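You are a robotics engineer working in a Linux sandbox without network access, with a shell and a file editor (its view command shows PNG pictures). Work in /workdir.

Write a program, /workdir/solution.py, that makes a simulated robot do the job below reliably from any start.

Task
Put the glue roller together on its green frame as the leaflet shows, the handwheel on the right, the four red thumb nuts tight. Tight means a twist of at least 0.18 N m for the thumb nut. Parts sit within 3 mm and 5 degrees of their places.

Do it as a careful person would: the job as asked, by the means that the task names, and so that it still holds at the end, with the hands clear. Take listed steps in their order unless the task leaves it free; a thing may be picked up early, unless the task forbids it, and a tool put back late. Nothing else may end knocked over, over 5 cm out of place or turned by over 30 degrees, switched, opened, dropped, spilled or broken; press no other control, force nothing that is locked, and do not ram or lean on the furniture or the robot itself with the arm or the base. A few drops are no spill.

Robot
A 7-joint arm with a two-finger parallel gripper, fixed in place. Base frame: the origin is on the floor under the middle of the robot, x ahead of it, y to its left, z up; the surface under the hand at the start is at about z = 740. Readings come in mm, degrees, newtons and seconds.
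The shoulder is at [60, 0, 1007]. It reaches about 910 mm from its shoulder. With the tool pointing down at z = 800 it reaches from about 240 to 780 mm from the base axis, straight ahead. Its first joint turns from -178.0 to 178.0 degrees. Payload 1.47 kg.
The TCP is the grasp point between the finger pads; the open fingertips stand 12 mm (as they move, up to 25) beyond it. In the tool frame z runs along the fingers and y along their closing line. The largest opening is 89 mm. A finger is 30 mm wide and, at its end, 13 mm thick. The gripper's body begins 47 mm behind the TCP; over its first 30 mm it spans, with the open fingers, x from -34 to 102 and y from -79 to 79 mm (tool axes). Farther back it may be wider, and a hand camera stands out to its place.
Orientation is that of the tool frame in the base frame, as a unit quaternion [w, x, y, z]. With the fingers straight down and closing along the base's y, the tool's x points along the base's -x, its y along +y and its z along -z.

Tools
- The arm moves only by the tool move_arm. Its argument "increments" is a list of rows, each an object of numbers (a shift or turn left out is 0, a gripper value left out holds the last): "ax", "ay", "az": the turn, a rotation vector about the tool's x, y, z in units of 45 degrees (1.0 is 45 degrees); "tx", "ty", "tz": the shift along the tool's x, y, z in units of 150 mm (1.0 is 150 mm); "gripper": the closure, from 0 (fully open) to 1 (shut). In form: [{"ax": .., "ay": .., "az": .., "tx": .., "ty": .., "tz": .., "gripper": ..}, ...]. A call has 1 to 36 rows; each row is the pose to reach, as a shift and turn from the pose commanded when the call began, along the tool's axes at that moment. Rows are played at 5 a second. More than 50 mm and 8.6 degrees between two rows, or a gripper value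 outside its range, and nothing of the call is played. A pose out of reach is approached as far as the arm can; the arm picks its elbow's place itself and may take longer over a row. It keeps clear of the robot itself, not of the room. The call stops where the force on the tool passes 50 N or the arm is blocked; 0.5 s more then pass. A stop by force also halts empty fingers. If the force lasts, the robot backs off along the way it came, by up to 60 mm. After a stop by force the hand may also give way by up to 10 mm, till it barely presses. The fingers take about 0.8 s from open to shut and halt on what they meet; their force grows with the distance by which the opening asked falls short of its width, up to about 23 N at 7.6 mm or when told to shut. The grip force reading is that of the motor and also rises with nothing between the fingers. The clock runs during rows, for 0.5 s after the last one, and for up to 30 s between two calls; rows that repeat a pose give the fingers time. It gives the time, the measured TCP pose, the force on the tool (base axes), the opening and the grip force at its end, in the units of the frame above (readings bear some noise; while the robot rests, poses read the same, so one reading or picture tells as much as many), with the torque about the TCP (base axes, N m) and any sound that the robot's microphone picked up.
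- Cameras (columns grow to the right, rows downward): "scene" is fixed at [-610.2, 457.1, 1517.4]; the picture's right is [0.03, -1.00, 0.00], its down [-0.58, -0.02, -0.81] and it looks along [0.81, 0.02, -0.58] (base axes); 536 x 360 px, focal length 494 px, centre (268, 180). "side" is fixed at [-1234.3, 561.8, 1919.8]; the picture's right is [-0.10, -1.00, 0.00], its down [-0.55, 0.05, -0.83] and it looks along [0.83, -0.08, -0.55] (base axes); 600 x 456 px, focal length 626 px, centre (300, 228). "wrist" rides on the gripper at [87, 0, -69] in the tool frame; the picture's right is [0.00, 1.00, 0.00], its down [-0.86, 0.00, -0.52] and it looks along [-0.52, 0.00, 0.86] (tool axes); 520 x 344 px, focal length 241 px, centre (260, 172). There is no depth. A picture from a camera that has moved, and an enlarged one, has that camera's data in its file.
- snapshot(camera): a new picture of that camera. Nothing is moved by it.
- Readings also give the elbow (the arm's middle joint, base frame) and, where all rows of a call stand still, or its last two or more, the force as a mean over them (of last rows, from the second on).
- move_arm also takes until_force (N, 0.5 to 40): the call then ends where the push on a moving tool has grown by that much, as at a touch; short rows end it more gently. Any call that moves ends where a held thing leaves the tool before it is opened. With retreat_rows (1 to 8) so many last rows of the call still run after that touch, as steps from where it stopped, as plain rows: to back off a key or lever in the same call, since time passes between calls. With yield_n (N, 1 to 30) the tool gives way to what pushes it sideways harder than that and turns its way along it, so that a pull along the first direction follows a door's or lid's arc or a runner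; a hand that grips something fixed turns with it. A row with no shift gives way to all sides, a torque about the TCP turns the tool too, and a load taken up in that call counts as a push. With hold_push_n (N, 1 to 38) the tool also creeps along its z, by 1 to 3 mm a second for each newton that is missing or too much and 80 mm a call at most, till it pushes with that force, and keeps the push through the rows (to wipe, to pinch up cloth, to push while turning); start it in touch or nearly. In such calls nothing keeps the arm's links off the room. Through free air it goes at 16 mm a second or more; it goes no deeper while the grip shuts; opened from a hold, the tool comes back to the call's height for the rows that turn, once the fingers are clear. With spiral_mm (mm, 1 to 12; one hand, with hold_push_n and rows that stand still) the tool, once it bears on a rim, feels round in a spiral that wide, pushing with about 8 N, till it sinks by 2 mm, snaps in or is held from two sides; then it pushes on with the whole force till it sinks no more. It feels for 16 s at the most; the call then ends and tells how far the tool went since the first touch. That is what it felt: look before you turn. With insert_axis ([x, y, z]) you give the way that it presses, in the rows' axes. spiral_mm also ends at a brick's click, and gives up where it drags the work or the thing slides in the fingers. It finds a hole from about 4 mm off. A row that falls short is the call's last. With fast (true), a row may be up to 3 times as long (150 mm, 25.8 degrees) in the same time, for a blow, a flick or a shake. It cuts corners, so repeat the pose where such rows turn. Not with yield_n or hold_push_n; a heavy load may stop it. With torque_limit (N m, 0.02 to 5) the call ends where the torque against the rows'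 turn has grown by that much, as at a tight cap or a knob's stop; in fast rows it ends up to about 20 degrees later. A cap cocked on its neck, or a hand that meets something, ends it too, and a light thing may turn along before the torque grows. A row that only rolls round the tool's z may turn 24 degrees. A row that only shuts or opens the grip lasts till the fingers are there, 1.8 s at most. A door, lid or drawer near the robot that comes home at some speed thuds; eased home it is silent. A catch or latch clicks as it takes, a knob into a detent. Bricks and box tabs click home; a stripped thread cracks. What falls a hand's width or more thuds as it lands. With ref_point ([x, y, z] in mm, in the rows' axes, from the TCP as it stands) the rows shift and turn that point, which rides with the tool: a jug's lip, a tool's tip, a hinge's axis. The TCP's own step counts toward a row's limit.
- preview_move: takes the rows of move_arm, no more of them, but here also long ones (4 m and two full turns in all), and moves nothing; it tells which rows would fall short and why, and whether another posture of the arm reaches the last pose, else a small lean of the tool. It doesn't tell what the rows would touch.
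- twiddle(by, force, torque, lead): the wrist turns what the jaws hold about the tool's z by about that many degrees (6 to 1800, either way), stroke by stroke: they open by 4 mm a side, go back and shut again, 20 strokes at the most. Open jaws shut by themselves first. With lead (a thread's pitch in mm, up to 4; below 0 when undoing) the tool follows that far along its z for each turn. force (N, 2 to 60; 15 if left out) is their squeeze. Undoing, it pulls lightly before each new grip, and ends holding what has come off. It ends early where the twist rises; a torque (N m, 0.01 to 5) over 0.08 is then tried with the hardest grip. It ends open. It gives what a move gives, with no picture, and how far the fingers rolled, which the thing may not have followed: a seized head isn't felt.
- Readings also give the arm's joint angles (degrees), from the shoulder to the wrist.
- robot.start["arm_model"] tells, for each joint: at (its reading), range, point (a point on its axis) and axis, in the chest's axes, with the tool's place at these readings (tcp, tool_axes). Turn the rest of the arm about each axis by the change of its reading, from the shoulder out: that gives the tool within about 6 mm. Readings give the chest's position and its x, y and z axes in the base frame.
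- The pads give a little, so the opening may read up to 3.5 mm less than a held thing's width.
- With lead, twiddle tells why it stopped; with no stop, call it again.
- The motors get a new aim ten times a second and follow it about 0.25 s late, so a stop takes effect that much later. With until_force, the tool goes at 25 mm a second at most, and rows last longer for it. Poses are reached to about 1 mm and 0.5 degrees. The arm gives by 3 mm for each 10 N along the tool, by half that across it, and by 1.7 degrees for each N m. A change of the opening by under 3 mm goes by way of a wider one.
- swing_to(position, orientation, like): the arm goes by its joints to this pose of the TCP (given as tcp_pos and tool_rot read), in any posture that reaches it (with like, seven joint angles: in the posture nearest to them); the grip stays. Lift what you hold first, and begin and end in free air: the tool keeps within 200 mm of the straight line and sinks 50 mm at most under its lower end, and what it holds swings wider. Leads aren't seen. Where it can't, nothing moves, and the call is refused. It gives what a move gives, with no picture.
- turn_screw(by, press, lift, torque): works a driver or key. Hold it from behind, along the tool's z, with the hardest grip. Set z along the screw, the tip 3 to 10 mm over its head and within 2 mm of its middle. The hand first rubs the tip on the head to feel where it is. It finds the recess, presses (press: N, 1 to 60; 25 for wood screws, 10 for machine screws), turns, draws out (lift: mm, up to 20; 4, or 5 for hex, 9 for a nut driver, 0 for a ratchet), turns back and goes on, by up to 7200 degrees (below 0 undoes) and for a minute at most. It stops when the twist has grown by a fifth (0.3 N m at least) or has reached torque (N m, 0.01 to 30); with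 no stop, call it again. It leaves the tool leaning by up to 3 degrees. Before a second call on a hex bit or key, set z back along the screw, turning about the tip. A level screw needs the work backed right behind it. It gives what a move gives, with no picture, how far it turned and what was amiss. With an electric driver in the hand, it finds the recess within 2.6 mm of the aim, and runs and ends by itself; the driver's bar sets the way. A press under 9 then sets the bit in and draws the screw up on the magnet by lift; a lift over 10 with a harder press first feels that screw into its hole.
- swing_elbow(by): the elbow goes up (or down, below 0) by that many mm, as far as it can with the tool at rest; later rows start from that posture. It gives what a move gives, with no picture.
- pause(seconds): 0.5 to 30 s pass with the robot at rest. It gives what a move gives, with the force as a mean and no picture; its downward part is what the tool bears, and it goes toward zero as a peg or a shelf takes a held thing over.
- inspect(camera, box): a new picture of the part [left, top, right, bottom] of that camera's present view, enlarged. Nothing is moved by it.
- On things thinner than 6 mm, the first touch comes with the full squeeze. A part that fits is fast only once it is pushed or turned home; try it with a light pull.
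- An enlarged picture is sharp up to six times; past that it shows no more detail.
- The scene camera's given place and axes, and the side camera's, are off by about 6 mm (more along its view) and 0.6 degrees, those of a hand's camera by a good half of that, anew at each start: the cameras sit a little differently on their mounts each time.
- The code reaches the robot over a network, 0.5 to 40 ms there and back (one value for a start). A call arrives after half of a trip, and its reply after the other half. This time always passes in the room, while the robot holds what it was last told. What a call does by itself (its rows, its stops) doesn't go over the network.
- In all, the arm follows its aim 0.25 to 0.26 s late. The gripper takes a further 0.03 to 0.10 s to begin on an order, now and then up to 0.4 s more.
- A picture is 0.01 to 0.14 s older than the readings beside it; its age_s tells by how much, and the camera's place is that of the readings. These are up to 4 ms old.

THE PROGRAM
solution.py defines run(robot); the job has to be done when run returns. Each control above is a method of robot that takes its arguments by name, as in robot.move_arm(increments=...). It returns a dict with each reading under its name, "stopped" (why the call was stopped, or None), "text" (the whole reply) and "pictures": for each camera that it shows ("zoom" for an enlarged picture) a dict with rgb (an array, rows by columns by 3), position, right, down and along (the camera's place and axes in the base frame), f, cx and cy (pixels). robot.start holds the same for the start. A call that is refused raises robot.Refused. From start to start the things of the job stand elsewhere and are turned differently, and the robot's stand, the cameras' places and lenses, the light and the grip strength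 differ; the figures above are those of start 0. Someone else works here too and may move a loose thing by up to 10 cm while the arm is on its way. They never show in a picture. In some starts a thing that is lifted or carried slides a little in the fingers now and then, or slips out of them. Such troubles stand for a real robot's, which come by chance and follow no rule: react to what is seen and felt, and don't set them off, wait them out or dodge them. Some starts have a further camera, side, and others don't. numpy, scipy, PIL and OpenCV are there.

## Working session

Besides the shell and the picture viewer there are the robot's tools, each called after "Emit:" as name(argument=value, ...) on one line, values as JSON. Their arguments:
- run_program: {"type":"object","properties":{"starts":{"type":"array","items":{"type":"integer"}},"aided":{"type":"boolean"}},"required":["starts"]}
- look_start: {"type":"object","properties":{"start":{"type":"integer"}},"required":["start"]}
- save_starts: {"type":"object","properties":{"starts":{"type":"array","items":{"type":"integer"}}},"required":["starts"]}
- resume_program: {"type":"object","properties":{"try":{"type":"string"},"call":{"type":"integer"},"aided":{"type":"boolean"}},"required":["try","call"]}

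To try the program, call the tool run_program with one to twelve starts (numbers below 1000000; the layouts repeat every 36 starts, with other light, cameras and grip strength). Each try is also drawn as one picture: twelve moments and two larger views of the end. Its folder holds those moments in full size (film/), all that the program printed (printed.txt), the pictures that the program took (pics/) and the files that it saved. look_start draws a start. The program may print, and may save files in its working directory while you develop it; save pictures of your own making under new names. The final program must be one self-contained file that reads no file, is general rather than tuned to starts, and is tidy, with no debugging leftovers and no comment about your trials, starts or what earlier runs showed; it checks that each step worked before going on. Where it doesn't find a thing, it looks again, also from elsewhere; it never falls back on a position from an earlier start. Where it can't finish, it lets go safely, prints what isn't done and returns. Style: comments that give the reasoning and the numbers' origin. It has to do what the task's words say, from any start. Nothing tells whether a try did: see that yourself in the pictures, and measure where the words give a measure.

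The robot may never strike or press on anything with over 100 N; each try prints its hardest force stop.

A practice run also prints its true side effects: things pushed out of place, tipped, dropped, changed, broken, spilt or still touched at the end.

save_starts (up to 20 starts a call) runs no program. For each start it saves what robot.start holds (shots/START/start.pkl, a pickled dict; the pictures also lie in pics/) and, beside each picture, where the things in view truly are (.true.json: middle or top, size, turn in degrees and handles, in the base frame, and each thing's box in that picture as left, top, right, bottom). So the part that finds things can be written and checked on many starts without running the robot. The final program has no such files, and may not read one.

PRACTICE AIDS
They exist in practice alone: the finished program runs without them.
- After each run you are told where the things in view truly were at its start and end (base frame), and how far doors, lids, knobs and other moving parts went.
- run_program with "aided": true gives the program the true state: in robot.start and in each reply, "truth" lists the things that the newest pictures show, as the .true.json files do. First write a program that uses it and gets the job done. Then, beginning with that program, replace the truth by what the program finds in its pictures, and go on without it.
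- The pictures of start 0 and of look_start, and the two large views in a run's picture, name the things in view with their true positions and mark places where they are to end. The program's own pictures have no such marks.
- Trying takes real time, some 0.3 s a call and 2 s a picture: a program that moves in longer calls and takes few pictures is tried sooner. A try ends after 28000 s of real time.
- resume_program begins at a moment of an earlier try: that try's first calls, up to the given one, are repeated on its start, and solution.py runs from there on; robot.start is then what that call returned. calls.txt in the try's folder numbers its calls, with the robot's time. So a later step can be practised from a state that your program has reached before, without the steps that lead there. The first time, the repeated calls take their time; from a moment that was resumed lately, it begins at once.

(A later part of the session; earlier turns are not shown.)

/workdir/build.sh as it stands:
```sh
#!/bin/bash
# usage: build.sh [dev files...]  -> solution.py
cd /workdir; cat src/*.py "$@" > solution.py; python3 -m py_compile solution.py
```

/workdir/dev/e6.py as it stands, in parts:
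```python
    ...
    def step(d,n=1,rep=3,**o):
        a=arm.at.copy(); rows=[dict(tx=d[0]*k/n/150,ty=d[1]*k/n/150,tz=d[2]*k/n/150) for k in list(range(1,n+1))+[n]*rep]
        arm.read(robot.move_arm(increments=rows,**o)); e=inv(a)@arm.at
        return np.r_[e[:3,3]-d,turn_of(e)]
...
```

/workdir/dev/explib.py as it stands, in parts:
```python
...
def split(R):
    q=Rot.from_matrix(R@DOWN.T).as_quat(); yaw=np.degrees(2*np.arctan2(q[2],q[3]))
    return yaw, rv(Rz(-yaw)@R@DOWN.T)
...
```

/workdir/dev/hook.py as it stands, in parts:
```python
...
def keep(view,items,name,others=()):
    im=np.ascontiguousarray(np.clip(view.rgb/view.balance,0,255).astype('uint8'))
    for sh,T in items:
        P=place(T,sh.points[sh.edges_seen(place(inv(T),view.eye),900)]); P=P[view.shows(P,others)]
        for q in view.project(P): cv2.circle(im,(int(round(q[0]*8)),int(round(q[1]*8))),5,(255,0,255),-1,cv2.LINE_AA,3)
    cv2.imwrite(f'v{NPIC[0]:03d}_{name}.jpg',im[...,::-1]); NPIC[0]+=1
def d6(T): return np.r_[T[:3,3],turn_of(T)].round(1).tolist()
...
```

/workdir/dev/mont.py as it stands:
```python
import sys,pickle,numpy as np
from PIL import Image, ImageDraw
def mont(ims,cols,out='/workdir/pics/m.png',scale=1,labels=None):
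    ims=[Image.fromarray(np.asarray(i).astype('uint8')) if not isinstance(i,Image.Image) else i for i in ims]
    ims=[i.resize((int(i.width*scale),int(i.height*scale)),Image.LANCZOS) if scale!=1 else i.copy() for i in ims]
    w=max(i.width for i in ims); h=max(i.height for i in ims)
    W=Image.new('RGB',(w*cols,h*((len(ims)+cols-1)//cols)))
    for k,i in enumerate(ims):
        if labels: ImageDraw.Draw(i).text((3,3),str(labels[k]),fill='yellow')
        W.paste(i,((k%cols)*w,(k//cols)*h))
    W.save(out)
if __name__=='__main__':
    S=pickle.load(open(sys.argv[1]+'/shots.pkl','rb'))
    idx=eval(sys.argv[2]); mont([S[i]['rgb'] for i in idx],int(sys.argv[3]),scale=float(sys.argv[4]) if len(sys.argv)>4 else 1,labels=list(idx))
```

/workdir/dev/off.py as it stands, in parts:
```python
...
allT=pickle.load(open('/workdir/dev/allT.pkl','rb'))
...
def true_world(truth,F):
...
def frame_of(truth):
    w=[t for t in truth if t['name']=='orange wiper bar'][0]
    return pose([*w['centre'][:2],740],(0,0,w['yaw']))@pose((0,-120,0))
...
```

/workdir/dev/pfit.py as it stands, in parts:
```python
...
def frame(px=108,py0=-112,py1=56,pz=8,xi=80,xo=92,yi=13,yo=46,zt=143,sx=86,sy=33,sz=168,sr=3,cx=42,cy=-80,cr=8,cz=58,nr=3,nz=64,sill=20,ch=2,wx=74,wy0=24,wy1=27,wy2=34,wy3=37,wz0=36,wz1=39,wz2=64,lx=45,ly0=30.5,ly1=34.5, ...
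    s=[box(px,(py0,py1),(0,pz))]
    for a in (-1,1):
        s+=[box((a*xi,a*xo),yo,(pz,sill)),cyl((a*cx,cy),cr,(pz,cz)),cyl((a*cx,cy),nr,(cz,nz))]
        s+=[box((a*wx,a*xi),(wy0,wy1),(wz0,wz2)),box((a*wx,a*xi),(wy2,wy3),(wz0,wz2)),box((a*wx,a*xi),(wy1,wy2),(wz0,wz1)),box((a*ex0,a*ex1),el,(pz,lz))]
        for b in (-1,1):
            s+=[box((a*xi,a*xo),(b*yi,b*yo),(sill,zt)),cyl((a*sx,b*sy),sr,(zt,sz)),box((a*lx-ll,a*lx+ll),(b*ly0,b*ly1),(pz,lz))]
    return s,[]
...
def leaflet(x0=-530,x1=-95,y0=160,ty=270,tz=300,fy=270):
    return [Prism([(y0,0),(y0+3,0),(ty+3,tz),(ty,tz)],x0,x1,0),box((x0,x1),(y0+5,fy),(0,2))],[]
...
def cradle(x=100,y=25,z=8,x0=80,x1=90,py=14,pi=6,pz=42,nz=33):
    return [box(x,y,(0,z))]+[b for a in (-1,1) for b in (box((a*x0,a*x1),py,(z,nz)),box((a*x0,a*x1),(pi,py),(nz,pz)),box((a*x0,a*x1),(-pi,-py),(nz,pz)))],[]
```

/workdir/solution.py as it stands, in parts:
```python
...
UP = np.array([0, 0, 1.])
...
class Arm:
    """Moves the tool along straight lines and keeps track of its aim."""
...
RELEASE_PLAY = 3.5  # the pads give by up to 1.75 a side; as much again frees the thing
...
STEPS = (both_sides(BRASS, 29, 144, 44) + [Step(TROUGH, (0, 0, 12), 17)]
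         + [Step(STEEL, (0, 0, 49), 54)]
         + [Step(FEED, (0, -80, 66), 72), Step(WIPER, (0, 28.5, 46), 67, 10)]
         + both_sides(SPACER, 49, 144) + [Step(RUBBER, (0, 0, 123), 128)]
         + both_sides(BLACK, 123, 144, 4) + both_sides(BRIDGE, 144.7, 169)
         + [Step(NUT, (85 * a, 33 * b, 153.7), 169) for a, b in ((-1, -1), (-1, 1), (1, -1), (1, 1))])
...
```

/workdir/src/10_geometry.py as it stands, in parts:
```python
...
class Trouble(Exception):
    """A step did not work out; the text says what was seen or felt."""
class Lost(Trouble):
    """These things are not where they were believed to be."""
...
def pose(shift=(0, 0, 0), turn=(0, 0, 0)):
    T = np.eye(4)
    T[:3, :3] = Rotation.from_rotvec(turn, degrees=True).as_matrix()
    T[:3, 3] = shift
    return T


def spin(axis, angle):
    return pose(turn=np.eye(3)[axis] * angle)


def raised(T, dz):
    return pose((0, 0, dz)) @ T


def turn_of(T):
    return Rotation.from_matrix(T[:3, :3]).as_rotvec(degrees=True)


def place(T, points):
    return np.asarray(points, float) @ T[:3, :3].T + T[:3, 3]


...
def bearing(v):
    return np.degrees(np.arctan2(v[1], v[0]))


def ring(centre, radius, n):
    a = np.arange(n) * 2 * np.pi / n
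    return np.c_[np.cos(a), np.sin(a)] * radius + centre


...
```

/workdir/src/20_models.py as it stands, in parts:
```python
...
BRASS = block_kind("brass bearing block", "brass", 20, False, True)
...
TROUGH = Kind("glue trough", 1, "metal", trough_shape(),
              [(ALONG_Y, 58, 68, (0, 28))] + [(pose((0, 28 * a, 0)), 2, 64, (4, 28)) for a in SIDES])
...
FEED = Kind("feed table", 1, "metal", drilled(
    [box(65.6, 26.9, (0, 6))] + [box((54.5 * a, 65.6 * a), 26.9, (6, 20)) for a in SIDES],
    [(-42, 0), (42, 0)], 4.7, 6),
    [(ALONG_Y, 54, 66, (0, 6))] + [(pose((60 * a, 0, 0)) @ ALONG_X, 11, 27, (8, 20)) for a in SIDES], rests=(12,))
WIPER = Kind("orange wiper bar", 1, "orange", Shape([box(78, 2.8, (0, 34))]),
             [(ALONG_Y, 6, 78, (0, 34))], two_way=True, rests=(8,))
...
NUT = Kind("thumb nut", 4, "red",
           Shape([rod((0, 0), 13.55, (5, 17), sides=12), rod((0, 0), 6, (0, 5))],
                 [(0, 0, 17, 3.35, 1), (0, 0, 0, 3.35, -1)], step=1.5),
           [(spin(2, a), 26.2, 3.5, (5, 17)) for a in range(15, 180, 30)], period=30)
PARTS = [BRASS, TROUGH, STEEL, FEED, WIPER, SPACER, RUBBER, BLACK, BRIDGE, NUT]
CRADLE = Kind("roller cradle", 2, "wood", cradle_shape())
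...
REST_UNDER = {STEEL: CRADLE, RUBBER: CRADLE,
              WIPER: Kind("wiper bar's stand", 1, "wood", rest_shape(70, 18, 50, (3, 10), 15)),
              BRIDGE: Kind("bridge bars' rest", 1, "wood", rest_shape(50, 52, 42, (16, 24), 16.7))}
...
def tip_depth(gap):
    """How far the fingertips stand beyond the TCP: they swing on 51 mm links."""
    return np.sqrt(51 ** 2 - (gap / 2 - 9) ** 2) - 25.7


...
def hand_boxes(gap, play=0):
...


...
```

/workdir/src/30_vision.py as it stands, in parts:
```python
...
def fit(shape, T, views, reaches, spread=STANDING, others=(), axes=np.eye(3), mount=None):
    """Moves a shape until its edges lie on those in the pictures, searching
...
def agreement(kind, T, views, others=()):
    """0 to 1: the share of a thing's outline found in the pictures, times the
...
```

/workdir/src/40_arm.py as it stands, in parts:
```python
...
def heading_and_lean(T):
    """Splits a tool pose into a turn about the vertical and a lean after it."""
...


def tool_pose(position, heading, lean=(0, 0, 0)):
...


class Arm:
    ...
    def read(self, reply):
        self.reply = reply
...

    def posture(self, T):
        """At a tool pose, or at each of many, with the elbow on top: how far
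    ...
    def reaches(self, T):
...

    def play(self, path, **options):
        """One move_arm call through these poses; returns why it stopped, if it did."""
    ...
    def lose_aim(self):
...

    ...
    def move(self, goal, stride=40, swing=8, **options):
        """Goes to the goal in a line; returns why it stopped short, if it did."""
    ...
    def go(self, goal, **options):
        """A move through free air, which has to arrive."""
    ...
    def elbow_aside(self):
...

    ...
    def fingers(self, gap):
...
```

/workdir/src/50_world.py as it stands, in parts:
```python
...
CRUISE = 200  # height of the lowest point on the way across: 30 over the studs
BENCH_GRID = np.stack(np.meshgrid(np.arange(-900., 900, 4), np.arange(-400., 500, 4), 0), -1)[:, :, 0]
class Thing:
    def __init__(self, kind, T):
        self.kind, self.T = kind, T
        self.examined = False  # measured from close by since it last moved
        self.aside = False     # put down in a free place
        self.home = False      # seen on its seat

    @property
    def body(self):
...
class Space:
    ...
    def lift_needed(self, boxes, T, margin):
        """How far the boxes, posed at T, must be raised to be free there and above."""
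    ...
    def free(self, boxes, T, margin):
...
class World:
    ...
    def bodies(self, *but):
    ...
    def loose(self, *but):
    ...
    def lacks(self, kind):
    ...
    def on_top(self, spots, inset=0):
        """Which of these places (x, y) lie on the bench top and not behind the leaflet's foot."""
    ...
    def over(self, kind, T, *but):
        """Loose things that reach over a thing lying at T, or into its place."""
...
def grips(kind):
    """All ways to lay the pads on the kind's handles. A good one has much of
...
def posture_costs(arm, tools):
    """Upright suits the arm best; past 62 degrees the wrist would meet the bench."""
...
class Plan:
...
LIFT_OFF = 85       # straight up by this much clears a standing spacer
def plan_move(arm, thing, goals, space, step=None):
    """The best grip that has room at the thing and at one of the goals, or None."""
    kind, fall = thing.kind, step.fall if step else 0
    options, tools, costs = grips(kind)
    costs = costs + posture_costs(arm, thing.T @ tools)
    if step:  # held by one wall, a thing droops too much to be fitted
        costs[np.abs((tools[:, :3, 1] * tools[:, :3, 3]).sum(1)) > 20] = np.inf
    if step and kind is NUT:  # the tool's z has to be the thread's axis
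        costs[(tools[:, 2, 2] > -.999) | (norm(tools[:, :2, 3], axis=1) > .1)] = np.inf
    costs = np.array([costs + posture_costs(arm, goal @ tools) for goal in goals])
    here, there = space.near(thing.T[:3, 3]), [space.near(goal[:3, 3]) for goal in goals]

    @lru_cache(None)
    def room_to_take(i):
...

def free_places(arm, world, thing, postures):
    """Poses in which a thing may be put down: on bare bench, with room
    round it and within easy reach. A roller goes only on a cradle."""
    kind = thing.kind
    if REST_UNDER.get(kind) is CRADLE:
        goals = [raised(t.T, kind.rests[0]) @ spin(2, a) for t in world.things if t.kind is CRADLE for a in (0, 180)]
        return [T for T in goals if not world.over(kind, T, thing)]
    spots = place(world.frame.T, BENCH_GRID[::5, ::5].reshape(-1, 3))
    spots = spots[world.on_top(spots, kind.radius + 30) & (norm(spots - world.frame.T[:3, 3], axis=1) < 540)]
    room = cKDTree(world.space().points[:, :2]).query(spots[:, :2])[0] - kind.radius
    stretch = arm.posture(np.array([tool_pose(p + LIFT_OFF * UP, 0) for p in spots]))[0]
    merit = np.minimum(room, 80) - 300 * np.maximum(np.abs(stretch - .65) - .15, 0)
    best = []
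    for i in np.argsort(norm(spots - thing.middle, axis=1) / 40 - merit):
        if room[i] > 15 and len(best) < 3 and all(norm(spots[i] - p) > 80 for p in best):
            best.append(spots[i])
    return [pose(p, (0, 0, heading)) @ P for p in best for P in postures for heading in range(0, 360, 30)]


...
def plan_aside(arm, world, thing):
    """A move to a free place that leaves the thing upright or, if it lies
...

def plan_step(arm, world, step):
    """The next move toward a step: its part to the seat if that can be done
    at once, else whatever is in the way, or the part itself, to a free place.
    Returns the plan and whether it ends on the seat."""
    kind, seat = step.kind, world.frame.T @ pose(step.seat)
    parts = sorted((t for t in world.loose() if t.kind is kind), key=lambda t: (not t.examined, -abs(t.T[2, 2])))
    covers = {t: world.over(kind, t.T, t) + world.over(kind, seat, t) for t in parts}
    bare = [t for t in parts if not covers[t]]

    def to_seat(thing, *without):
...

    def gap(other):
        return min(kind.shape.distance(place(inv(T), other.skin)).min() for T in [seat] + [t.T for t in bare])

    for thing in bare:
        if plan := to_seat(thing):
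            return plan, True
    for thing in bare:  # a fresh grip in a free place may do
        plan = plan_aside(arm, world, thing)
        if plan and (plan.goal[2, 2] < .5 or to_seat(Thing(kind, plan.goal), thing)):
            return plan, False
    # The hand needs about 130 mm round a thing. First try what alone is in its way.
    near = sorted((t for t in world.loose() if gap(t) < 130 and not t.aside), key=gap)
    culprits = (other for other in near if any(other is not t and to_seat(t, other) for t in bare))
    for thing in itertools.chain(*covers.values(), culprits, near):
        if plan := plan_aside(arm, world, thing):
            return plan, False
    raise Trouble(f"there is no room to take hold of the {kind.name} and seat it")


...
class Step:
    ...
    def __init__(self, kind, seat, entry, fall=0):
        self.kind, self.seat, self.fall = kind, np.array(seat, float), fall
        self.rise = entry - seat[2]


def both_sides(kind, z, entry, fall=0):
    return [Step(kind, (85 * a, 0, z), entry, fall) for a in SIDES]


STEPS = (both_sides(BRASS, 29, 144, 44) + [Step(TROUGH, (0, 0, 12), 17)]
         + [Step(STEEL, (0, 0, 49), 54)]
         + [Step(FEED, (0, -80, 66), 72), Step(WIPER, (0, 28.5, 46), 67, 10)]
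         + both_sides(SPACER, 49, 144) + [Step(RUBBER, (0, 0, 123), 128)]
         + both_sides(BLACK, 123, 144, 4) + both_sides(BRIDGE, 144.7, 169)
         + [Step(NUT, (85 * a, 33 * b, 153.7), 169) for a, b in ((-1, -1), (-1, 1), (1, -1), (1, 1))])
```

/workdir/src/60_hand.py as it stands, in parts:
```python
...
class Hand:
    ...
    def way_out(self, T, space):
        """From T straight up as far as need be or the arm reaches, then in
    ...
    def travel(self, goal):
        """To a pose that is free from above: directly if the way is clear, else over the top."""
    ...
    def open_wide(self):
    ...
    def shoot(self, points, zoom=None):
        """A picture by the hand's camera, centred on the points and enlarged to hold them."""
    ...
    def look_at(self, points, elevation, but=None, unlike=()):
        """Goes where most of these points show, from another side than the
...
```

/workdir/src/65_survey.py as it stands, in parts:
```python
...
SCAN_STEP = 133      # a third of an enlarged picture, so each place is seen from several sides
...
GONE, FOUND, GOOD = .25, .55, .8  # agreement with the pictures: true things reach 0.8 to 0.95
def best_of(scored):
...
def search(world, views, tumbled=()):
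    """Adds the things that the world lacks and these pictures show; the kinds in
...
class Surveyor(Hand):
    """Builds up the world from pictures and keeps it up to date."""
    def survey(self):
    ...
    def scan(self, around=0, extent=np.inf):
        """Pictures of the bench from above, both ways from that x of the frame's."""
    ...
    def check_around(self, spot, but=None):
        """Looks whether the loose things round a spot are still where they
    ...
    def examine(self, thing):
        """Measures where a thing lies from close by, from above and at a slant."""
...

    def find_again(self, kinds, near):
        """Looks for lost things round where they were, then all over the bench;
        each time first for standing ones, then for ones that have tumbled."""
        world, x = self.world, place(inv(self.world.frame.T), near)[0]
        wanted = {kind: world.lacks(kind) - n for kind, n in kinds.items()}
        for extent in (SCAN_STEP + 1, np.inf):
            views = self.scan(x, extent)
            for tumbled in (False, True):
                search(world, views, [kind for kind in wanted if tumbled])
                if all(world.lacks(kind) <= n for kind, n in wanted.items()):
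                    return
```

```bash
cd /workdir && python3 - <<'EOF'
p='src/50_world.py'; s=open(p).read()
a=s.index('def free_places('); b=s.index('def plan_step(')
s=s[:a]+'''def free_places(arm, world, thing, sideways=False):
    """For each of the best places to put a thing down, the poses it may have there:
    on bare bench, with room round it and within easy reach. A roller needs a cradle."""
    kind = thing.kind
    if REST_UNDER.get(kind) is CRADLE:
        cradles = [raised(t.T, kind.rests[0]) for t in world.things if t.kind is CRADLE]
        return [[T, T @ spin(2, 180)] for T in cradles if not world.over(kind, T)]
    spots = place(world.frame.T, BENCH_GRID[::5, ::5].reshape(-1, 3))
    spots = spots[world.on_top(spots, kind.radius + 15) & (norm(spots - world.frame.T[:3, 3], axis=1) < 550)]
    room = cKDTree(world.space().points[:, :2]).query(spots[:, :2])[0] - kind.radius
    stretch = arm.posture(np.array([tool_pose(p + LIFT_OFF * UP, 0) for p in spots]))[0]
    merit = np.minimum(room, 80) - 400 * np.maximum(np.abs(stretch - .65) - .2, 0)
    best = []
    for i in np.argsort(norm(spots - thing.middle, axis=1) / 40 - merit):
        if room[i] > 5 and len(best) < 4 and all(norm(spots[i] - p) > 80 for p in best):
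            best.append(spots[i])
    postures = ([P for P in kind.postures(True) if abs(P[2, 2]) < .5] if sideways
                else [S for S in kind.symmetries if S[0, 0] > .99])
    return [[pose(p, (0, 0, heading)) @ P for P in postures for heading in range(0, 360, 30)] for p in best]


def plans_aside(arm, world, thing):
    """Moves to a free place that leave the thing upright or, failing that
    for one that lies upside down, on its side."""
    space = world.space(thing)
    for sideways in (False, True)[:1 + (thing.T[2, 2] < -.5)]:
        for goals in free_places(arm, world, thing, sideways):
            if plan := plan_move(arm, thing, goals, space):
                yield plan


'''+s[b:]
s=s.replace('''        plan = plan_aside(arm, world, thing)
        if plan and (plan.goal[2, 2] < .5 or to_seat(Thing(kind, plan.goal), thing)):
            return plan, False
''','''        for plan in plans_aside(arm, world, thing):
            if abs(plan.goal[2, 2]) < .5 or to_seat(Thing(kind, plan.goal), thing):
                return plan, False
''')
s=s.replace('''        if plan := plan_aside(arm, world, thing):
            return plan, False
''','''        for plan in plans_aside(arm, world, thing):
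            return plan, False
''')
open(p,'w').write(s)
EOF
export OMP_NUM_THREADS=1 OPENBLAS_NUM_THREADS=1; (timeout 550 python3 dev/ptest.py "[11,16,22,24,26,30,31,2]" > /tmp/o1 2>&1 & timeout 550 python3 dev/ptest.py "[15,27,29,7,35,33,25,21]" > /tmp/o2 2>&1; wait); cat /tmp/o1 /tmp/o2
```

```text
11 67s glue :park glue  [-368   90]->[-520  -60] c16 p3.5 w2 l30 10s | glue :park thumb [128  90]->[ 520 -120] c8 p8 w26 l0 16s | glue :park white [175 -26]->[ 300 -100] c3 p8 w20 l0 14s | glue :park orang [  0 120]->[500 120] c6 p8 w6 l20 12s | glue :park thumb [163 150]->[180   0] c9 p8 w26 l10 9s | LOOP
16 7s glue :park glue  [-228   80]->[520 160] c8 p5 w58 l20 2s
22 9s steel:park white [128  -6]->[-480  -20] c5 p8 w34 l10 0s | thumb:park thumb [126  50]->[200 140] c14 p3.5 w26 l10 3s
24 7s glue :park glue  [-268  108]->[220  60] c5 p8 w2 l0 1s
26 11s glue :park glue  [ 11 201]->[520  40] c7 p8 w2 l20 4s | thumb:park thumb [165 142]->[240 -40] c7 p8 w26 l0 1s
30 12s steel:park feed  [167   7]->[520 -20] c9 p8 w11 l0 1s | black:park black [13 89]->[220 -60] c8 p5 w34 l10 4s
31 9s brass:park brass [188 191]->[ 300 -120] c7 p8 w20 l20 2s | thumb:park thumb [149  42]->[240 -40] c8 p8 w26 l0 1s
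2 15s black:park black [19 81]->[ 240 -120] c11 p5 w34 l0 4s | thumb:park thumb [ 19 237]->[ 260 -100] c12 p8 w26 l30 1s | thumb:park thumb [155 -44]->[ 240 -120] c8 p8 w26 l0 1s
15 14s feed :park feed  [216 217]->[520   0] c12 p8 w11 l20 1s | thumb:park thumb [156   3]->[240 -80] c8 p8 w26 l0 1s | thumb:park thumb [104 225]->[200 100] c10 p8 w26 l10 1s
27 8s thumb:park thumb [ 22 230]->[180 140] c8 p5 w26 l0 1s
29 11s brass:park brass [-122  107]->[540  20] c14 p5 w34 l40 3s | thumb:park thumb [142 -33]->[260 -40] c10 p8 w26 l10 1s
7 12s brass:park brass [ -78 -132]->[ 260 -120] c8 p8 w34 l20 3s | glue :park glue  [-262  104]->[-520  -60] c6 p8 w2 l0 1s
35 10s glue :park glue  [-261   83]->[220 140] c9 p5 w58 l20 2s | thumb:park thumb [148  20]->[240 -60] c10 p8 w26 l10 1s | thumb:park thumb [115  93]->[240 -40] c9 p5 w26 l0 1s
33 9s glue :park glue  [-277   85]->[520 100] c11 p5 w2 l10 2s | thumb:park thumb [-21 181]->[180 140] c8 p8 w26 l0 1s
25 8s glue :park glue  [-247   82]->[520 120] c8 p8 w2 l10 2s | thumb:park thumb [165 196]->[240 -40] c9 p8 w26 l10 1s
21 7s glue :park glue  [-203   99]->[-520  -60] c5 p8 w2 l0 2s
```

```bash
cd /workdir && cat > /tmp/c.py <<'EOF'
exec(open('/workdir/dev/off.py').read())
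class R: pass
s=11
r=R(); r.start=pickle.load(open(f'shots/{s}/start.pkl','rb')); arm=Arm(r)
F=frame_of(allT[s]); W=true_world(allT[s],F); W.top=np.array([[-620,620],[-160,270.]]);W.leaflet[(BENCH_GRID[0,:,0]>-575)&(BENCH_GRID[0,:,0]<-140)]=158
for t,st in zip([t for t in W.things if t.kind is BRASS],STEPS): t.T=F@pose(st.seat); t.home=True
th=[t for t in W.things if t.kind is TROUGH][0]; seat=F@pose(STEPS[2].seat)
for goals in free_places(arm,W,th):
    p=plan_move(arm,th,goals,W.space(th)); g=goals[0]
    print(place(inv(F),g[:3,3]).round(),arm.posture(tool_pose(g[:3,3]+85*UP,0))[0],p and (p.cost,bearing((inv(F)@p.goal)[:,0])),[bool(plan_move(arm,Thing(TROUGH,G),[seat@S for S in TROUGH.symmetries],W.space(th),STEPS[2])) for G in goals[:6]])
EOF
python3 /tmp/c.py
```

```text
[-520.  -60.    0.] 1.137801274954612 (np.float64(15.641506748296486), np.float64(165.0)) [False, False, False, False, False, False]
[500. 120.   0.] 1.1045220860032547 (np.float64(15.641506748296486), np.float64(75.0)) [False, False, False, False, False, False]
[-520.   40.    0.] 1.2393144400077294 (np.float64(18.05563757654965), np.float64(135.0)) [False, False, False, False, False, False]
```

```bash
cd /workdir && cat > /tmp/c.py <<'EOF'
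exec(open('/workdir/dev/off.py').read())
class R: pass
for s in (24,11):
    r=R(); r.start=pickle.load(open(f'shots/{s}/start.pkl','rb')); arm=Arm(r)
    F=frame_of(allT[s]); W=true_world(allT[s],F); th=[t for t in W.things if t.kind is TROUGH][0]
    opts,tools,costs=grips(TROUGH); G=F@pose((0,0,12)); sp=W.space(th); A=set();B=set()
    def key(g): t=place(g.T,(0,0,tip_depth(g.width))); return (int(g.width),round(t[0]),round(t[1]),round(t[2]),round(g.T[0,0],2),round(g.T[2,0],2))
    for g in opts:
        if -g.T[2,2]<.45: continue
        for S in TROUGH.symmetries:
            if arm.reaches(G@S@g.T) and sp.free(hand_boxes(g.width,RELEASE_PLAY),G@S@g.T,1.5): A.add(key(g))
        if arm.reaches(th.T@g.T) and sp.free(hand_boxes(g.width,2),th.T@g.T,1): B.add(key(g))
    print(s,len(A),len(B),len(A&B)); print(' seat',sorted({(k[0],k[1],k[5]) for k in A if k[4]>0 and k[3]in(9,14,18,21)})[::2]); print(' take',sorted({(k[0],k[1],k[2],np.sign(k[4]),k[5]) for k in B})[::9])
EOF
python3 /tmp/c.py | sed 's/np.float64//g' | cut -c1-1800
```

```text
24 130 1835 4
 seat [(58, 8, (-0.17)), (58, 21, (-0.0)), (58, 35, (-0.0)), (58, 49, (0.17))]
 take [(2, -82, -28, (-1.0), (0.5)), (2, -76, -28, (1.0), (-0.34)), (2, -73, -28, (-1.0), (0.5)), (2, -72, -28, (1.0), (-0.34)), (2, -71, -28, (1.0), (-0.34)), (2, -70, -28, (1.0), (-0.64)), (2, -69, -28, (1.0), (-0.64)), (2, -67, -28, (1.0), (-0.34)), (2, -65, -28, (-1.0), (0.34)), (2, -64, -28, (-1.0), (0.34)), (2, -63, -28, (-1.0), (0.5)), (2, -62, -28, (-1.0), (0.5)), (2, -61, -28, (1.0), (-0.77)), (2, -59, -28, (1.0), (-0.34)), (2, -57, -28, (-1.0), (0.17)), (2, -56, -28, (-1.0), (-0.0)), (2, -56, -28, (1.0), (-0.0)), (2, -54, -28, (-1.0), (0.5)), (2, -52, -28, (-1.0), (0.64)), (2, -51, -28, (-1.0), (0.64)), (2, -50, -28, (1.0), (-0.77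)), (2, -49, -28, (-1.0), (0.64)), (2, -48, -28, (-1.0), (0.34)), (2, -47, -28, (-1.0), (0.64)), (2, -45, -28, (-1.0), (-0.17)), (2, -44, -28, (1.0), (0.17)), (2, -43, -28, (1.0), (-0.17)), (2, -42, -28, (1.0), (0.17)), (2, -40, -28, (-1.0), (0.17)), (2, -39, -28, (-1.0), (0.5)), (2, -37, -28, (-1.0), (-0.17)), (2, -36, -28, (1.0), (0.17)), (2, -35, -28, (1.0), (-0.34)), (2, -34, -28, (1.0), (-0.34)), (2, -33, -28, (1.0), (-0.34)), (2, -31, -28, (-1.0), (0.5)), (2, -30, -28, (1.0), (-0.5)), (2, -29, -28, (1.0), (-0.64)), (2, -28, -28, (-1.0), (0.34)), (2, -27, -28, (-1.0), (0.5)), (2, -26, -28, (1.0), (-0.64)), (2, -25, -28, (1.0), (-0.34)), (2, -23, -28, (-1.0), (0.17)), (2, -22, -28, (-1.0), (0.17)), (2, -21, -28, (-1.0), (-0.34)), (2, -21, -28, (1.0), (0.34)), (2, -20, -28, (1.0), (0.17)), (2, -19, -28, (1.0), (0.34)), (2, -17, -28, (-1.0), (0.64)), (2, -16, -28, (1.0), (0.17)), (2, -15, -28, (1.0), (0.17)), (2, -14, -28, (1.0), (-0.5)), (2, -13, -28, (-1.0), (0.5)), (2, -12, -28, (1.0), (-0.64)), (2, -11, -28, (1.0), (-0.34)), (2, -9, -28, (-1.0), (0.5)), (2, -7, -28, (-1.0), (-0.17)), (2, -7, -28, (1.0), (-0.17)), (2, -6, -28, (1
11 130 290 0
 seat [(58, 8, (-0.17)), (58, 21, (-0.0)), (58, 35, (-0.0)), (58, 49, (0.17))]
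 take [(2, -75, 28, (-1.0), (-0.34)), (2, -68, 28, (-1.0), (-0.34)), (2, -62, 28, (1.0), (0.34)), (2, -58, 28, (1.0), (0.64)), (2, -56, 28, (1.0), (0.34)), (2, -53, 28, (1.0), (0.34)), (2, -50, 28, (-1.0), (-0.34)), (2, -48, 28, (-1.0), (-0.64)), (2, -44, 28, (-1.0), (-0.64)), (2, -41, 28, (-1.0), (-0.5)), (2, -37, 28, (-1.0), (-0.77)), (2, -34, 28, (1.0), (0.5)), (2, -29, 28, (-1.0), (-0.64)), (2, -26, 28, (1.0), (0.64)), (2, -22, 28, (-1.0), (-0.64)), (2, -18, 28, (1.0), (0.5)), (2, -14, 28, (-1.0), (-0.77)), (2, -11, 28, (1.0), (0.64)), (2, -3, 28, (-1.0), (-0.77)), (2, 5, 28, (1.0), (0.64)), (2, 14, 28, (-1.0), (-0.64)), (2, 20, 28, (1.0), (0.64)), (2, 41, 28, (-1.0), (-0.77)), (58, -69, 0, (1.0), (0.5)), (58, -58, 0, (-1.0), (-0.77)), (58, -53, 0, (1.0), (0.64)), (58, -46, 0, (-1.0), (-0.77)), (58, -41, 0, (1.0), (0.64)), (58, -33, 0, (-1.0), (-0.77)), (58, -14, 0, (-1.0), (-0.77))]
```

```bash
cd /workdir && python3 - <<'EOF'
p='src/50_world.py'; s=open(p).read()
a=s.index('    spots = place(world.frame.T, BENCH_GRID[::5'); b=s.index('def plans_aside(')
s=s[:a]+'''    spots = place(world.frame.T, BENCH_GRID[::4, ::4].reshape(-1, 3))
    spots = spots[world.on_top(spots) & (norm(spots - world.frame.T[:3, 3], axis=1) < 550)]
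    postures = ([P for P in kind.postures(True) if abs(P[2, 2]) < .5] if sideways
                else [S for S in kind.symmetries if S[0, 0] > .99])
    turns = [world.frame.T @ spin(2, heading) @ P for P in postures for heading in range(0, 360, 30)]
    obstacles = cKDTree(np.unique(np.round(world.space().points[:, :2] / 4), axis=0) * 4)
    skin, room = kind.shape.skin[::len(kind.shape.skin) // 60 + 1], []
    for T in turns:
        T[:2, 3] -= world.frame.T[:2, 3]
        footprints = (spots[:, None] + place(T, skin)).reshape(-1, 3)[:, :2]
        room.append((obstacles.query(footprints)[0] * world.on_top(footprints, 12)).reshape(len(spots), -1).min(1))
    room = np.array(room).T
    stretch = arm.posture(np.array([tool_pose(p + LIFT_OFF * UP, 0) for p in spots]))[0]
    merit = np.minimum(room.max(1), 80) - 400 * np.maximum(np.abs(stretch - .65) - .2, 0)
    best = []
    for i in np.argsort(norm(spots - thing.middle, axis=1) / 40 - merit):
        if room[i].max() > 10 and len(best) < 6 and all(norm(spots[i] - spots[k]) > 50 for k in best):
            best.append(i)
    return [[pose((*spots[i, :2], 0)) @ T for T, r in zip(turns, room[i]) if r > max(10, .6 * room[i].max())]
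            for i in best]


'''+s[b:]
open(p,'w').write(s)
EOF
export OMP_NUM_THREADS=1 OPENBLAS_NUM_THREADS=1; (timeout 550 python3 dev/ptest.py "[11,16,22,24,26,30,31,2]" > /tmp/o1 2>&1 & timeout 550 python3 dev/ptest.py "[15,27,29,7,35,33,25,21]" > /tmp/o2 2>&1; wait); cat /tmp/o1 /tmp/o2
```

```text
11 16s glue :park glue  [-368   90]->[300 -64] c16 p3.5 w2 l30 3s | thumb:park thumb [128  90]->[220  16] c8 p8 w26 l0 2s | thumb:park thumb [163 150]->[220  16] c9 p8 w26 l10 1s
16 9s glue :park glue  [-228   80]->[524 160] c8 p5 w58 l20 3s
22 13s steel:park white [128  -6]->[-20 224] c5 p8 w34 l10 2s | thumb:park thumb [126  50]->[204 128] c14 p3.5 w26 l10 4s
24 10s glue :park glue  [-268  108]->[236  32] c5 p8 w2 l0 3s
26 13s glue :park glue  [ 11 201]->[540 -80] c7 p8 w2 l20 4s | thumb:park thumb [165 142]->[220  16] c7 p8 w26 l0 2s
30 16s steel:park feed  [167   7]->[540 -80] c9 p8 w11 l0 1s | black:park black [13 89]->[204 -80] c8 p5 w34 l10 6s
31 13s brass:park brass [188 191]->[ 188 -128] c7 p8 w20 l20 4s | thumb:park thumb [149  42]->[236 -32] c8 p8 w26 l0 2s
2 18s black:park black [19 81]->[ 220 -128] c11 p5 w34 l0 5s | thumb:park thumb [ 19 237]->[220  64] c12 p8 w26 l30 2s | thumb:park thumb [155 -44]->[252 -96] c8 p8 w26 l0 1s
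15 18s feed :park feed  [216 217]->[540  48] c12 p8 w11 l20 2s | thumb:park thumb [156   3]->[252 -48] c8 p8 w26 l0 2s | thumb:park thumb [104 225]->[204  96] c10 p8 w26 l10 1s
27 11s thumb:park thumb [ 22 230]->[172 144] c8 p5 w26 l0 2s
29 13s brass:park brass [-122  107]->[540  16] c14 p5 w34 l40 4s | thumb:park thumb [142 -33]->[252 -32] c10 p8 w26 l10 2s
7 16s brass:park brass [ -78 -132]->[ 268 -128] c8 p8 w34 l20 4s | glue :park glue  [-262  104]->[-484  -80] c5 p8 w2 l0 2s
35 12s glue :park glue  [-261   83]->[540 -64] c9 p5 w58 l20 3s | thumb:park thumb [148  20]->[220 -64] c10 p8 w26 l10 2s | thumb:park thumb [115  93]->[220  16] c9 p5 w26 l0 2s
33 11s glue :park glue  [-277   85]->[540  80] c11 p5 w2 l10 3s | thumb:park thumb [-21 181]->[172 144] c8 p8 w26 l0 1s
25 10s glue :park glue  [-247   82]->[ 236 -112] c8 p8 w2 l10 3s | thumb:park thumb [165 196]->[204  96] c9 p8 w26 l10 1s
21 8s glue :park glue  [-203   99]->[-500  -64] c5 p8 w2 l0 3s
```

```bash
cd /workdir && python3 - <<'EOF'
p='src/50_world.py'; s=open(p).read()
s=s.replace('''        room.append((obstacles.query(footprints)[0] * world.on_top(footprints, 12)).reshape(len(spots), -1).min(1))
''','''        gaps = [obstacles.query(footprints)[0]] + [offset - 50 - footprints @ n[:2] for n, offset in world.walls]
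        room.append((np.min(gaps, axis=0) * world.on_top(footprints, 20)).reshape(len(spots), -1).min(1))
''')
s=s.replace('''        self.home = False      # seen on its seat
''','''        self.home = False      # seen on its seat
        self.failed = []       # grips that did not work on it
''')
s=s.replace('''    if step:  # held by one wall''','''    for T in thing.failed:
        costs += 8 * ((norm(tools[:, :3, 3] - T[:3, 3], axis=1) < 15) & (np.abs(tools[:, :3, 1] @ T[:3, 1]) > .8))
    if step:  # held by one wall''')
open(p,'w').write(s)

p='src/65_survey.py'; s=open(p).read()
a=s.index('    def find_again(')
s=s[:a]+'''    def find(self, kinds, near):
        """Looks for things of these kinds round a spot, then all over the bench;
        each time first for standing ones, then for ones that have tumbled."""
        world, x = self.world, place(inv(self.world.frame.T), near)[0]
        allowed = {kind: world.lacks(kind) - n for kind, n in Counter(kinds).items()}
        for extent in (SCAN_STEP + 1, np.inf):
            views = self.scan(x, extent)
            for tumbled in ((), kinds):
                search(world, views, tumbled)
                if all(world.lacks(kind) <= n for kind, n in allowed.items()):
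                    return
'''
open(p,'w').write(s)
EOF
cat > src/70_skills.py <<'EOF'
# ---------------------------------------------------------------- taking and fitting parts

GIVE = .15         # mm that the arm gives sideways for each newton
TIGHT = .18        # N m, as the task asks
TIGHTEN_TO = .3    # N m: a good margin over that, and about what the pads can pass on


class Fitter(Surveyor):
    """Takes parts, and sets them on their seats or down on the bench."""

    def shift(self, by, **options):
        """A move from the present aim; in touch with something, that is what counts."""
        return self.arm.move(pose(by) @ self.arm.aim, **options)

    def take(self, plan):
        arm, thing, grip = self.arm, plan.thing, plan.grip
        kind, T = thing.kind, thing.T @ grip.T
        arm.fingers(grip.width + 2 * plan.play)
        self.travel(raised(T, LIFT_OFF))
        self.last_look(thing)
        thing.examined = False
        thing.failed.append(grip.T)  # until it has proved itself
        if arm.move(raised(T, 30), stride=5, until_force=3) or (
                arm.move(T, stride=2.5, until_force=3) and norm((arm.at - T)[:3, 3]) > 1.5):
            raise Trouble(f"the fingers met something on the way to the {kind.name}")
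        arm.fingers(0)
        if abs(arm.gap - grip.width) > 2.5:
            gap = arm.gap
            arm.fingers(grip.width + 2 * plan.play)
            raise Trouble(f"the fingers closed to {gap:.0f} mm on the {kind.name}, not {grip.width:.0f}")
        self.held, self.width = thing, grip.width
        self.hold = self.centred(inv(arm.at) @ thing.T, inv(grip.T))
        self.carry(self.shift(30 * UP, stride=3, until_force=15))
        self.carry(arm.go(raised(T, LIFT_OFF), stride=10))
        thing.failed.pop()

    def last_look(self, thing):
        """Someone may have moved the thing, or another next to it, while the hand was on its way."""
        kind, others = thing.kind, self.world.bodies(thing)
        view = self.shoot(thing.skin)
        seen = fit(kind.shape, thing.T, [view], (3, 2, 1.5), (3, 3, .1, .1, .1, 3), others)
        match = agreement(kind, seen, [view], others)
        note('last look', d6(inv(thing.T) @ seen), match); keep(view, [thing.body], 'last', others)
        if match is not None and (match < FOUND - .15 or norm((seen - thing.T)[:3, 3]) > 2.5):
            raise Lost([thing], f"the {kind.name} is no longer where it was seen")
        self.check_around(thing.middle, thing)

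    @staticmethod
    def centred(hold, like):
        """The pads square a thing up between them: of its pose in the tool only
        x, z and the turn about y stay free; the rest is as in `like`."""
        turn = turn_of(hold @ inv(like))[1]
        T = spin(1, turn) @ like
        T[[0, 2], 3] = hold[[0, 2], 3]
        return T

    def holding(self):
        return self.held is not None and abs(self.arm.gap - self.width) < 2.5

    def carry(self, stopped=None):
        """Checks, after a move, that the thing is still in the fingers and has come along."""
        if not self.holding():
            raise Trouble(f"the {self.held.kind.name} slipped out of the fingers")
        if stopped:
            raise Trouble(f"the {self.held.kind.name} caught on something: {stopped}")

    def check_hold(self):
        """Looks where the held thing now sits, since it may have slid or swung between the pads."""
        arm, kind, tries = self.arm, self.held.kind, []
        view = self.shoot(place(arm.at @ self.hold, kind.shape.skin))
        pivot = pose((0, 0, tip_depth(self.width) - 6))
        for swing, slide in itertools.product((0, 12, -12, 25, -25), (0, 6)):
            if best_of(tries)[0] < GOOD - .1:
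                start = arm.at @ pose((0, 0, slide)) @ pivot @ spin(1, swing) @ inv(pivot) @ self.hold
                seen = fit(kind.shape, start, [view], (4, 3, 2, 1.5, 1, 1, .7), (5, .5, 3, .3, 8, .3),
                           axes=arm.at[:3, :3])
                tries.append(((agreement(kind, seen, [view]) or 0) - .05 * bool(tries), seen))
        match, seen = best_of(tries)
        note('in hand', d6(inv(arm.at) @ seen @ inv(self.hold)), match, len(tries)); keep(view, [(kind.shape, seen)], 'hold')
        if match > GONE:
            self.hold = self.centred(inv(arm.at) @ seen, self.hold)

    def press_down(self, to, force=4):
        """Lowers the held thing's origin to that height; returns how far above it it stopped."""
        def height():
            return (self.arm.at @ self.hold)[2, 3] - to

        if height() < 12 or not self.shift(-(height() - 6) * UP, stride=3, until_force=force):
            self.shift(-height() * UP, stride=1, until_force=force)
        self.carry()
        return height()

    def feel_about(self, radius):
        """Circles with a light push, so that the thing drops into a guide
        whose rim it stands on, and gives way to what then pushes it aside."""
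        start = raised(self.arm.aim, -1)  # 1 mm is a push of 3 N
        circle = [pose((x, y, 0)) @ start for x, y in ring((0, 0), radius, 12)]
        self.arm.play([start] + circle + circle[:1] + [start] * 3)
        self.ease()

    def ease(self):
        push = self.arm.force * [1, 1, 0]
        if norm(push) > 1.5:
            self.shift(np.clip(GIVE * push, -1.5, 1.5))

    def insert(self, step, goal):
        """Lowers the held part onto its seat, feeling its way into the guides, and lets go."""
        arm, kind = self.arm, step.kind
        # The wiper is only 2 mm shorter than the posts are apart. Turned
        # askew it passes between them with 3 mm to spare at each end.
        askew = spin(2, 14 * (kind is WIPER))
        clear = 133 if kind is WIPER else step.rise + 10
        self.carry(self.travel(raised(goal, max(clear, 175 - step.seat[2])) @ askew @ inv(self.hold)))
        self.check_hold()
        self.check_around(goal[:3, 3])
        T = goal @ inv(self.hold)
        fall = self.world.space(self.held).lift_needed(hand_boxes(self.width, RELEASE_PLAY), T, 1)
        note('fall', fall)
        if fall > step.fall + 3 or arm.posture(T)[0] > .99:
            raise Trouble(f"the {kind.name} has slid in the fingers too far to be seated")
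        if kind is WIPER:
            self.carry(arm.go(raised(goal, clear) @ askew @ inv(self.hold), stride=5))
            if self.press_down(goal[2, 3] + step.rise + 7, 2.5) > 1.5:
                raise Trouble("the wiper bar does not pass between the posts")
            self.carry(arm.move(raised(T, step.rise + 7), swing=2))
            self.ease()
        else:
            self.carry(arm.go(raised(T, clear), stride=8))
            self.carry(arm.move(raised(T, step.rise + 4), stride=3, until_force=4) and None)
        depth = fall or -1.5
        for radius in (.8, 1.2, .8, 1.8, 2.4, 0):
            above = self.press_down(goal[2, 3] + depth) + depth
            note('down', d6(inv(goal) @ arm.at @ self.hold), self.world.frame.T[:3, :3].T @ arm.force)
            if above < (7.5 if kind is NUT else fall + 1.5):  # a nut's thread starts 5 mm up
                return self.let_go(goal)
            self.feel_about(radius)
        raise Trouble(f"the {kind.name} sticks {above:.0f} mm above its seat")

    def set_down(self, goal):
        """Puts the held thing on the bench, by feel."""
        T = goal @ inv(self.hold)
        self.carry(self.travel(raised(T, LIFT_OFF)))
        self.check_around(goal[:3, 3])
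        self.press_down(goal[2, 3] - 2, 3)
        self.held.aside = True
        self.let_go(goal)

    def let_go(self, T):
        """Opens the fingers, with the thing believed at T, and draws them up and away."""
        thing, arm = self.held, self.arm
        arm.fingers(self.width + 2 * RELEASE_PLAY)
        thing.T, self.held = T, None
        if self.shift(30 * UP, stride=3, until_force=6):
            raise Trouble(f"the fingers caught on the {thing.kind.name}")

    def check_seat(self, step, thing):
        """Looks from two sides how a part sits; one that has stuck is somewhere up its guide."""
        kind, goal, others = thing.kind, step.goal_for(thing, self.world), self.world.bodies(thing)
        thing.T, views, tries = goal, [], []
        for elevation in (60, 50, 75):
            views.append(self.look_at(thing.skin, elevation, thing, views))
            if len(views) > 1:
                tries = []
                for dz in np.arange(0, step.rise + 8, 8):
                    if best_of(tries)[0] < GOOD - .1:
                        P = fit(kind.shape, raised(goal, dz), views, (5, 4, 3, 2, 1.5, 1, 1), (3, 3, 5, 3, 3, 3), others)
                        tries.append(((agreement(kind, P, views, others) or 0) - .05 * bool(dz), P))
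                if best_of(tries)[0] > FOUND:
                    break
        match, seen = best_of(tries)
        note('seat', d6(inv(goal) @ seen), match, len(views)); keep(views[0], [(kind.shape, seen)], 'seat', others)
        if match < FOUND - .15:
            raise Lost([thing], f"the {kind.name} is not to be seen on its seat")
        seen = raised(seen, .8)  # bright edges bloom outward, which makes things look that much lower
        miss = inv(goal) @ seen
        tilt = norm(turn_of(miss) * [1, 1, kind is not NUT])
        seated = norm(miss[:2, 3]) < 2.8 and abs(miss[2, 3]) < 2 and tilt < 4.5
        thing.T, thing.examined = goal if seated else seen, True
        return seated

    def tighten(self, nut):
        """Screws a nut down its stud; returns the greatest twist that it was felt to bear."""
        arm = self.arm
        # The fingertips stay 8 mm over the bridge bar, and sink 3 mm in a call.
        spot = np.r_[nut.T[:2, 3], self.world.level + STEPS[-1].seat[2] + 8 + tip_depth(26)]
        T = min((tool_pose(spot, heading) for heading in range(0, 360, 15)), key=lambda T: abs(arm.posture(T)[1]))
        arm.fingers(42)
        self.travel(raised(T, 40))
        if arm.move(T, stride=2.5, until_force=3):
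            raise Trouble("the fingers met something on the way to a thumb nut")
        twists = []
        for _ in range(8):  # a call makes two and a half turns, and the thread has five and a half
            stopped = arm.twiddle(by=1800, lead=1, torque=TIGHTEN_TO)
            note('twiddle', stopped, arm.reply.get('fingers rolled'), arm.reply.get('strokes'), arm.at[2, 3] - spot[2], arm.reply.get('sound'))
            if stopped:
                told = re.search(r"(\d\.\d+) N m", stopped)
                twists.append(TIGHTEN_TO if "torque asked" in stopped else float(told[1]) if told else 0)
                if twists[-1] > TIGHT + .06 or len(twists) == 4:
                    break
            arm.fingers(42)
            arm.go(tool_pose(spot, heading_and_lean(arm.at)[0]), stride=3)
        arm.fingers(42)
        self.shift(40 * UP, stride=4, until_force=6)
        return max(twists, default=0)

EOF
cat > src/80_job.py <<'EOF'

# ---------------------------------------------------------------- the job

class Job(Fitter):
    """Works through the leaflet, and puts right what goes wrong on the way."""

    def do(self, step):
        trouble, troubles = None, 0
        for _ in range(40):
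            try:
                if trouble:
                    self.recover(trouble)
                    trouble = None
                if self.advance(step):
                    return
            except (Trouble, self.robot.Refused) as new:
                print(f"{step.kind.name}: {new}")
                trouble, troubles = new, troubles + 1
                if troubles == 8:
                    break
        raise Trouble(f"the {step.kind.name} could not be fitted")

    def advance(self, step):
        """One look or move toward a step; returns whether it is done."""
        world, kind = self.world, step.kind
        parts = [t for t in world.loose() if t.kind is kind]
        if not parts:
            self.find([kind], self.uncovered)
            if world.lacks(kind) + sum(t.kind is kind and t.home for t in world.things) == kind.count:
                raise Trouble(f"no {kind.name} is to be seen")
            return False
        for thing in parts:
            if step.is_over_seat(thing, world) and (kind is NUT or not thing.examined):
                thing.home = self.check_seat(step, thing) if kind is not NUT else self.screw_on(step, thing)
                return thing.home
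        if not any(t.examined for t in parts):
            self.examine(max(parts, key=lambda t: abs(t.T[2, 2])))
        plan, to_seat = plan_step(self.arm, world, step)
        if not plan.thing.examined:
            self.examine(plan.thing)
            return False
        note('plan', plan.thing.kind.name, 'seat' if to_seat else 'aside', plan.cost, plan.play, plan.grip.width)
        origin = plan.thing.middle
        self.take(plan)
        if to_seat:
            self.insert(step, plan.goal)
        else:
            self.set_down(plan.goal)
        if plan.thing.kind is FEED:
            self.look_under(origin)
        return False

    def look_under(self, spot):
        """The feed table may have hidden small parts, and those it lay on may have shifted."""
        world = self.world
        self.uncovered = spot
        under = [t for t in world.loose() if norm((t.middle - spot)[:2]) < FEED.radius + 15 and t.kind.radius < 25]
        world.things = [t for t in world.things if t not in under]
        if any(map(world.lacks, PARTS)):
            self.find([kind for kind in PARTS for _ in range(world.lacks(kind))], spot)

    def screw_on(self, step, nut):
        if not nut.examined:
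            self.check_seat(step, nut)
        nut.examined = False
        twist = self.tighten(nut)
        if not self.check_seat(step, nut) or twist < TIGHT:
            raise Trouble(f"a thumb nut is not down and tight; it bore {twist:.2f} N m")
        return True

    def recover(self, trouble):
        """Draws back, frees the hand, and finds what has gone astray."""
        arm, world, thing = self.arm, self.world, self.held
        lost = [t for t in getattr(trouble, "things", []) if t in world.things]
        near = lost[0].middle if lost else arm.at[:3, 3]
        world.things = [t for t in world.things if t not in lost]
        if thing and not self.holding():
            thing.T, self.held = arm.at @ self.hold, None
            if not any(step.kind is thing.kind and step.is_over_seat(thing, world) for step in STEPS):
                world.things.remove(thing)
                lost.append(thing)
        if arm.at[2, 3] < world.level + CRUISE + 60:
            self.shift(40 * UP, stride=3, until_force=15)
        if self.held:
            self.put_away()
        if lost:
            self.find([t.kind for t in lost], near)

    def put_away(self):
        """Sets the held thing down, as it is held, in a free place."""
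        arm, world, thing = self.arm, self.world, self.held
        space, boxes = world.space(thing), hand_boxes(self.width, RELEASE_PLAY)
        for goals in free_places(arm, world, thing) + [[thing.T]]:
            tools = np.array([goal @ inv(self.hold) for goal in goals])
            costs = posture_costs(arm, tools)
            for i in np.argsort(costs)[:np.isfinite(costs).sum()]:
                if space.lift_needed(boxes, tools[i], 1.5) < 4:
                    return self.set_down(goals[i])
        self.set_down(thing.T)

    def stand_clear(self):
        """Frees the hand, if it still holds something, and takes it up out of the way."""
        try:
            if self.holding():
                self.put_away()
            self.held = None
            if self.world:
                for T in self.way_out(self.arm.aim, self.world.space()):
                    self.arm.go(raised(T, 0), stride=15)
                self.open_wide()
        except (Trouble, self.robot.Refused) as trouble:
            print(f"Could not take the hand clear: {trouble}")


def run(robot):
    job, todo = Job(robot), list(STEPS)
    try:
        job.survey()
        job.uncovered = job.world.frame.middle
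        while todo:
            note('==', todo[0].kind.name, job.arm.reply['time'])
            job.do(todo[0])
            todo.pop(0)
        # Tightening one nut may have eased the other on its bridge bar.
        twists = [job.tighten(t) for t in job.world.things if t.kind is NUT]
        print("The glue roller is together; the thumb nuts bore", ", ".join(f"{t:.2f}" for t in twists), "N m.")
    except (Trouble, robot.Refused) as trouble:
        print(f"Stopped: {trouble}. Not done:", ", ".join(s.kind.name for s in todo) or "the nuts' last check")
    job.stand_clear()
EOF
python3 - <<'EOF'
p='/workdir/src/50_world.py'; s=open(p).read()
s=s.replace('''        self.rise = entry - seat[2]
''','''        self.rise = entry - seat[2]

    def goal_for(self, thing, world):
        """Of the seat's poses that look alike, the one turned most as the thing is."""
        goals = [world.frame.T @ pose(self.seat) @ S for S in self.kind.symmetries]
        return min(goals, key=lambda goal: norm(turn_of(inv(goal) @ thing.T)))

    def is_over_seat(self, thing, world):
        """Whether a thing is on this seat or in the guides that lead to it."""
        goal = self.goal_for(thing, world)
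        x, y, z = (thing.T - goal)[:3, 3]
        return np.hypot(x, y) < 5 and z < self.rise + 12 and norm(turn_of(inv(goal) @ thing.T)) < 25
''')
open(p,'w').write(s)
p='/workdir/src/40_arm.py'; s=open(p).read()
s=s.rstrip('\n')+'''

    def twiddle(self, **options):
        stopped = self.read(self.robot.twiddle(**options))["stopped"]
        self.lose_aim()
        return stopped


'''
open(p,'w').write(s)
p='/workdir/dev/hook.py'; s=open(p).read()
s+='''
_read=Arm.read; STAT=dict(aside=0,swings=0,back=0)
def _read2(self,reply):
    r=_read(self,reply)
    if hasattr(self,'span'):
        STAT['aside']=max(STAT['aside'],round(self.elbow_aside())); STAT['back']=max(STAT['back'],round(float(self.posture(self.at)[2])))
        t=reply.get('text','')
        for l in t.split('\\n'):
            if any(w in l.lower() for w in ('sound','heard','thud','crack','click')) and not l.startswith('truth'): note('SOUND',l[:150])
        if reply.get('stopped') and 'push' not in reply['stopped'] and 'touch' not in reply['stopped'] and 'twist' not in reply['stopped']: note('STOP',reply['stopped'][:170],'gap',self.gap,self.at[:3,3])
    return r
Arm.read=_read2
_re=Arm.raise_elbow
def _re2(self):
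    a=self.elbow_aside(); _re(self)
    if a>70: STAT['swings']+=1; note('elbow',a,'->',self.elbow_aside())
Arm.raise_elbow=_re2
_survey=Surveyor.survey
def _survey2(self):
    _survey(self); note('found',len(self.world.things),'lacks',[k.name for k in PARTS if self.world.lacks(k)],d6(self.mount))
Surveyor.survey=_survey2
_find=Surveyor.find
def _find2(self,kinds,near):
    old=list(self.world.things); _find(self,kinds,near)
    note('FIND',[k.name for k in kinds],'->',[(t.kind.name,d6(inv(self.world.frame.T)@t.T),round(t.match,2)) for t in self.world.things if t not in old])
Surveyor.find=_find2
_run=run
LOG=[]
def note(*a):
    s=' '.join(str(round(float(x),2) if isinstance(x,(float,np.floating)) else x) for x in a); LOG.append(s)
    with open('log.txt','a') as f: f.write(s+'\\n')
_print=print
def print(*a): note('PRINT',*a); _print(*a)
def run(robot):
    t=time.time()
    try: _run(robot)
    finally: _print(STAT,round(time.time()-t))
'''
open(p,'w').write(s)
EOF
./build.sh dev/hook.py
```

```text
(no output)
```

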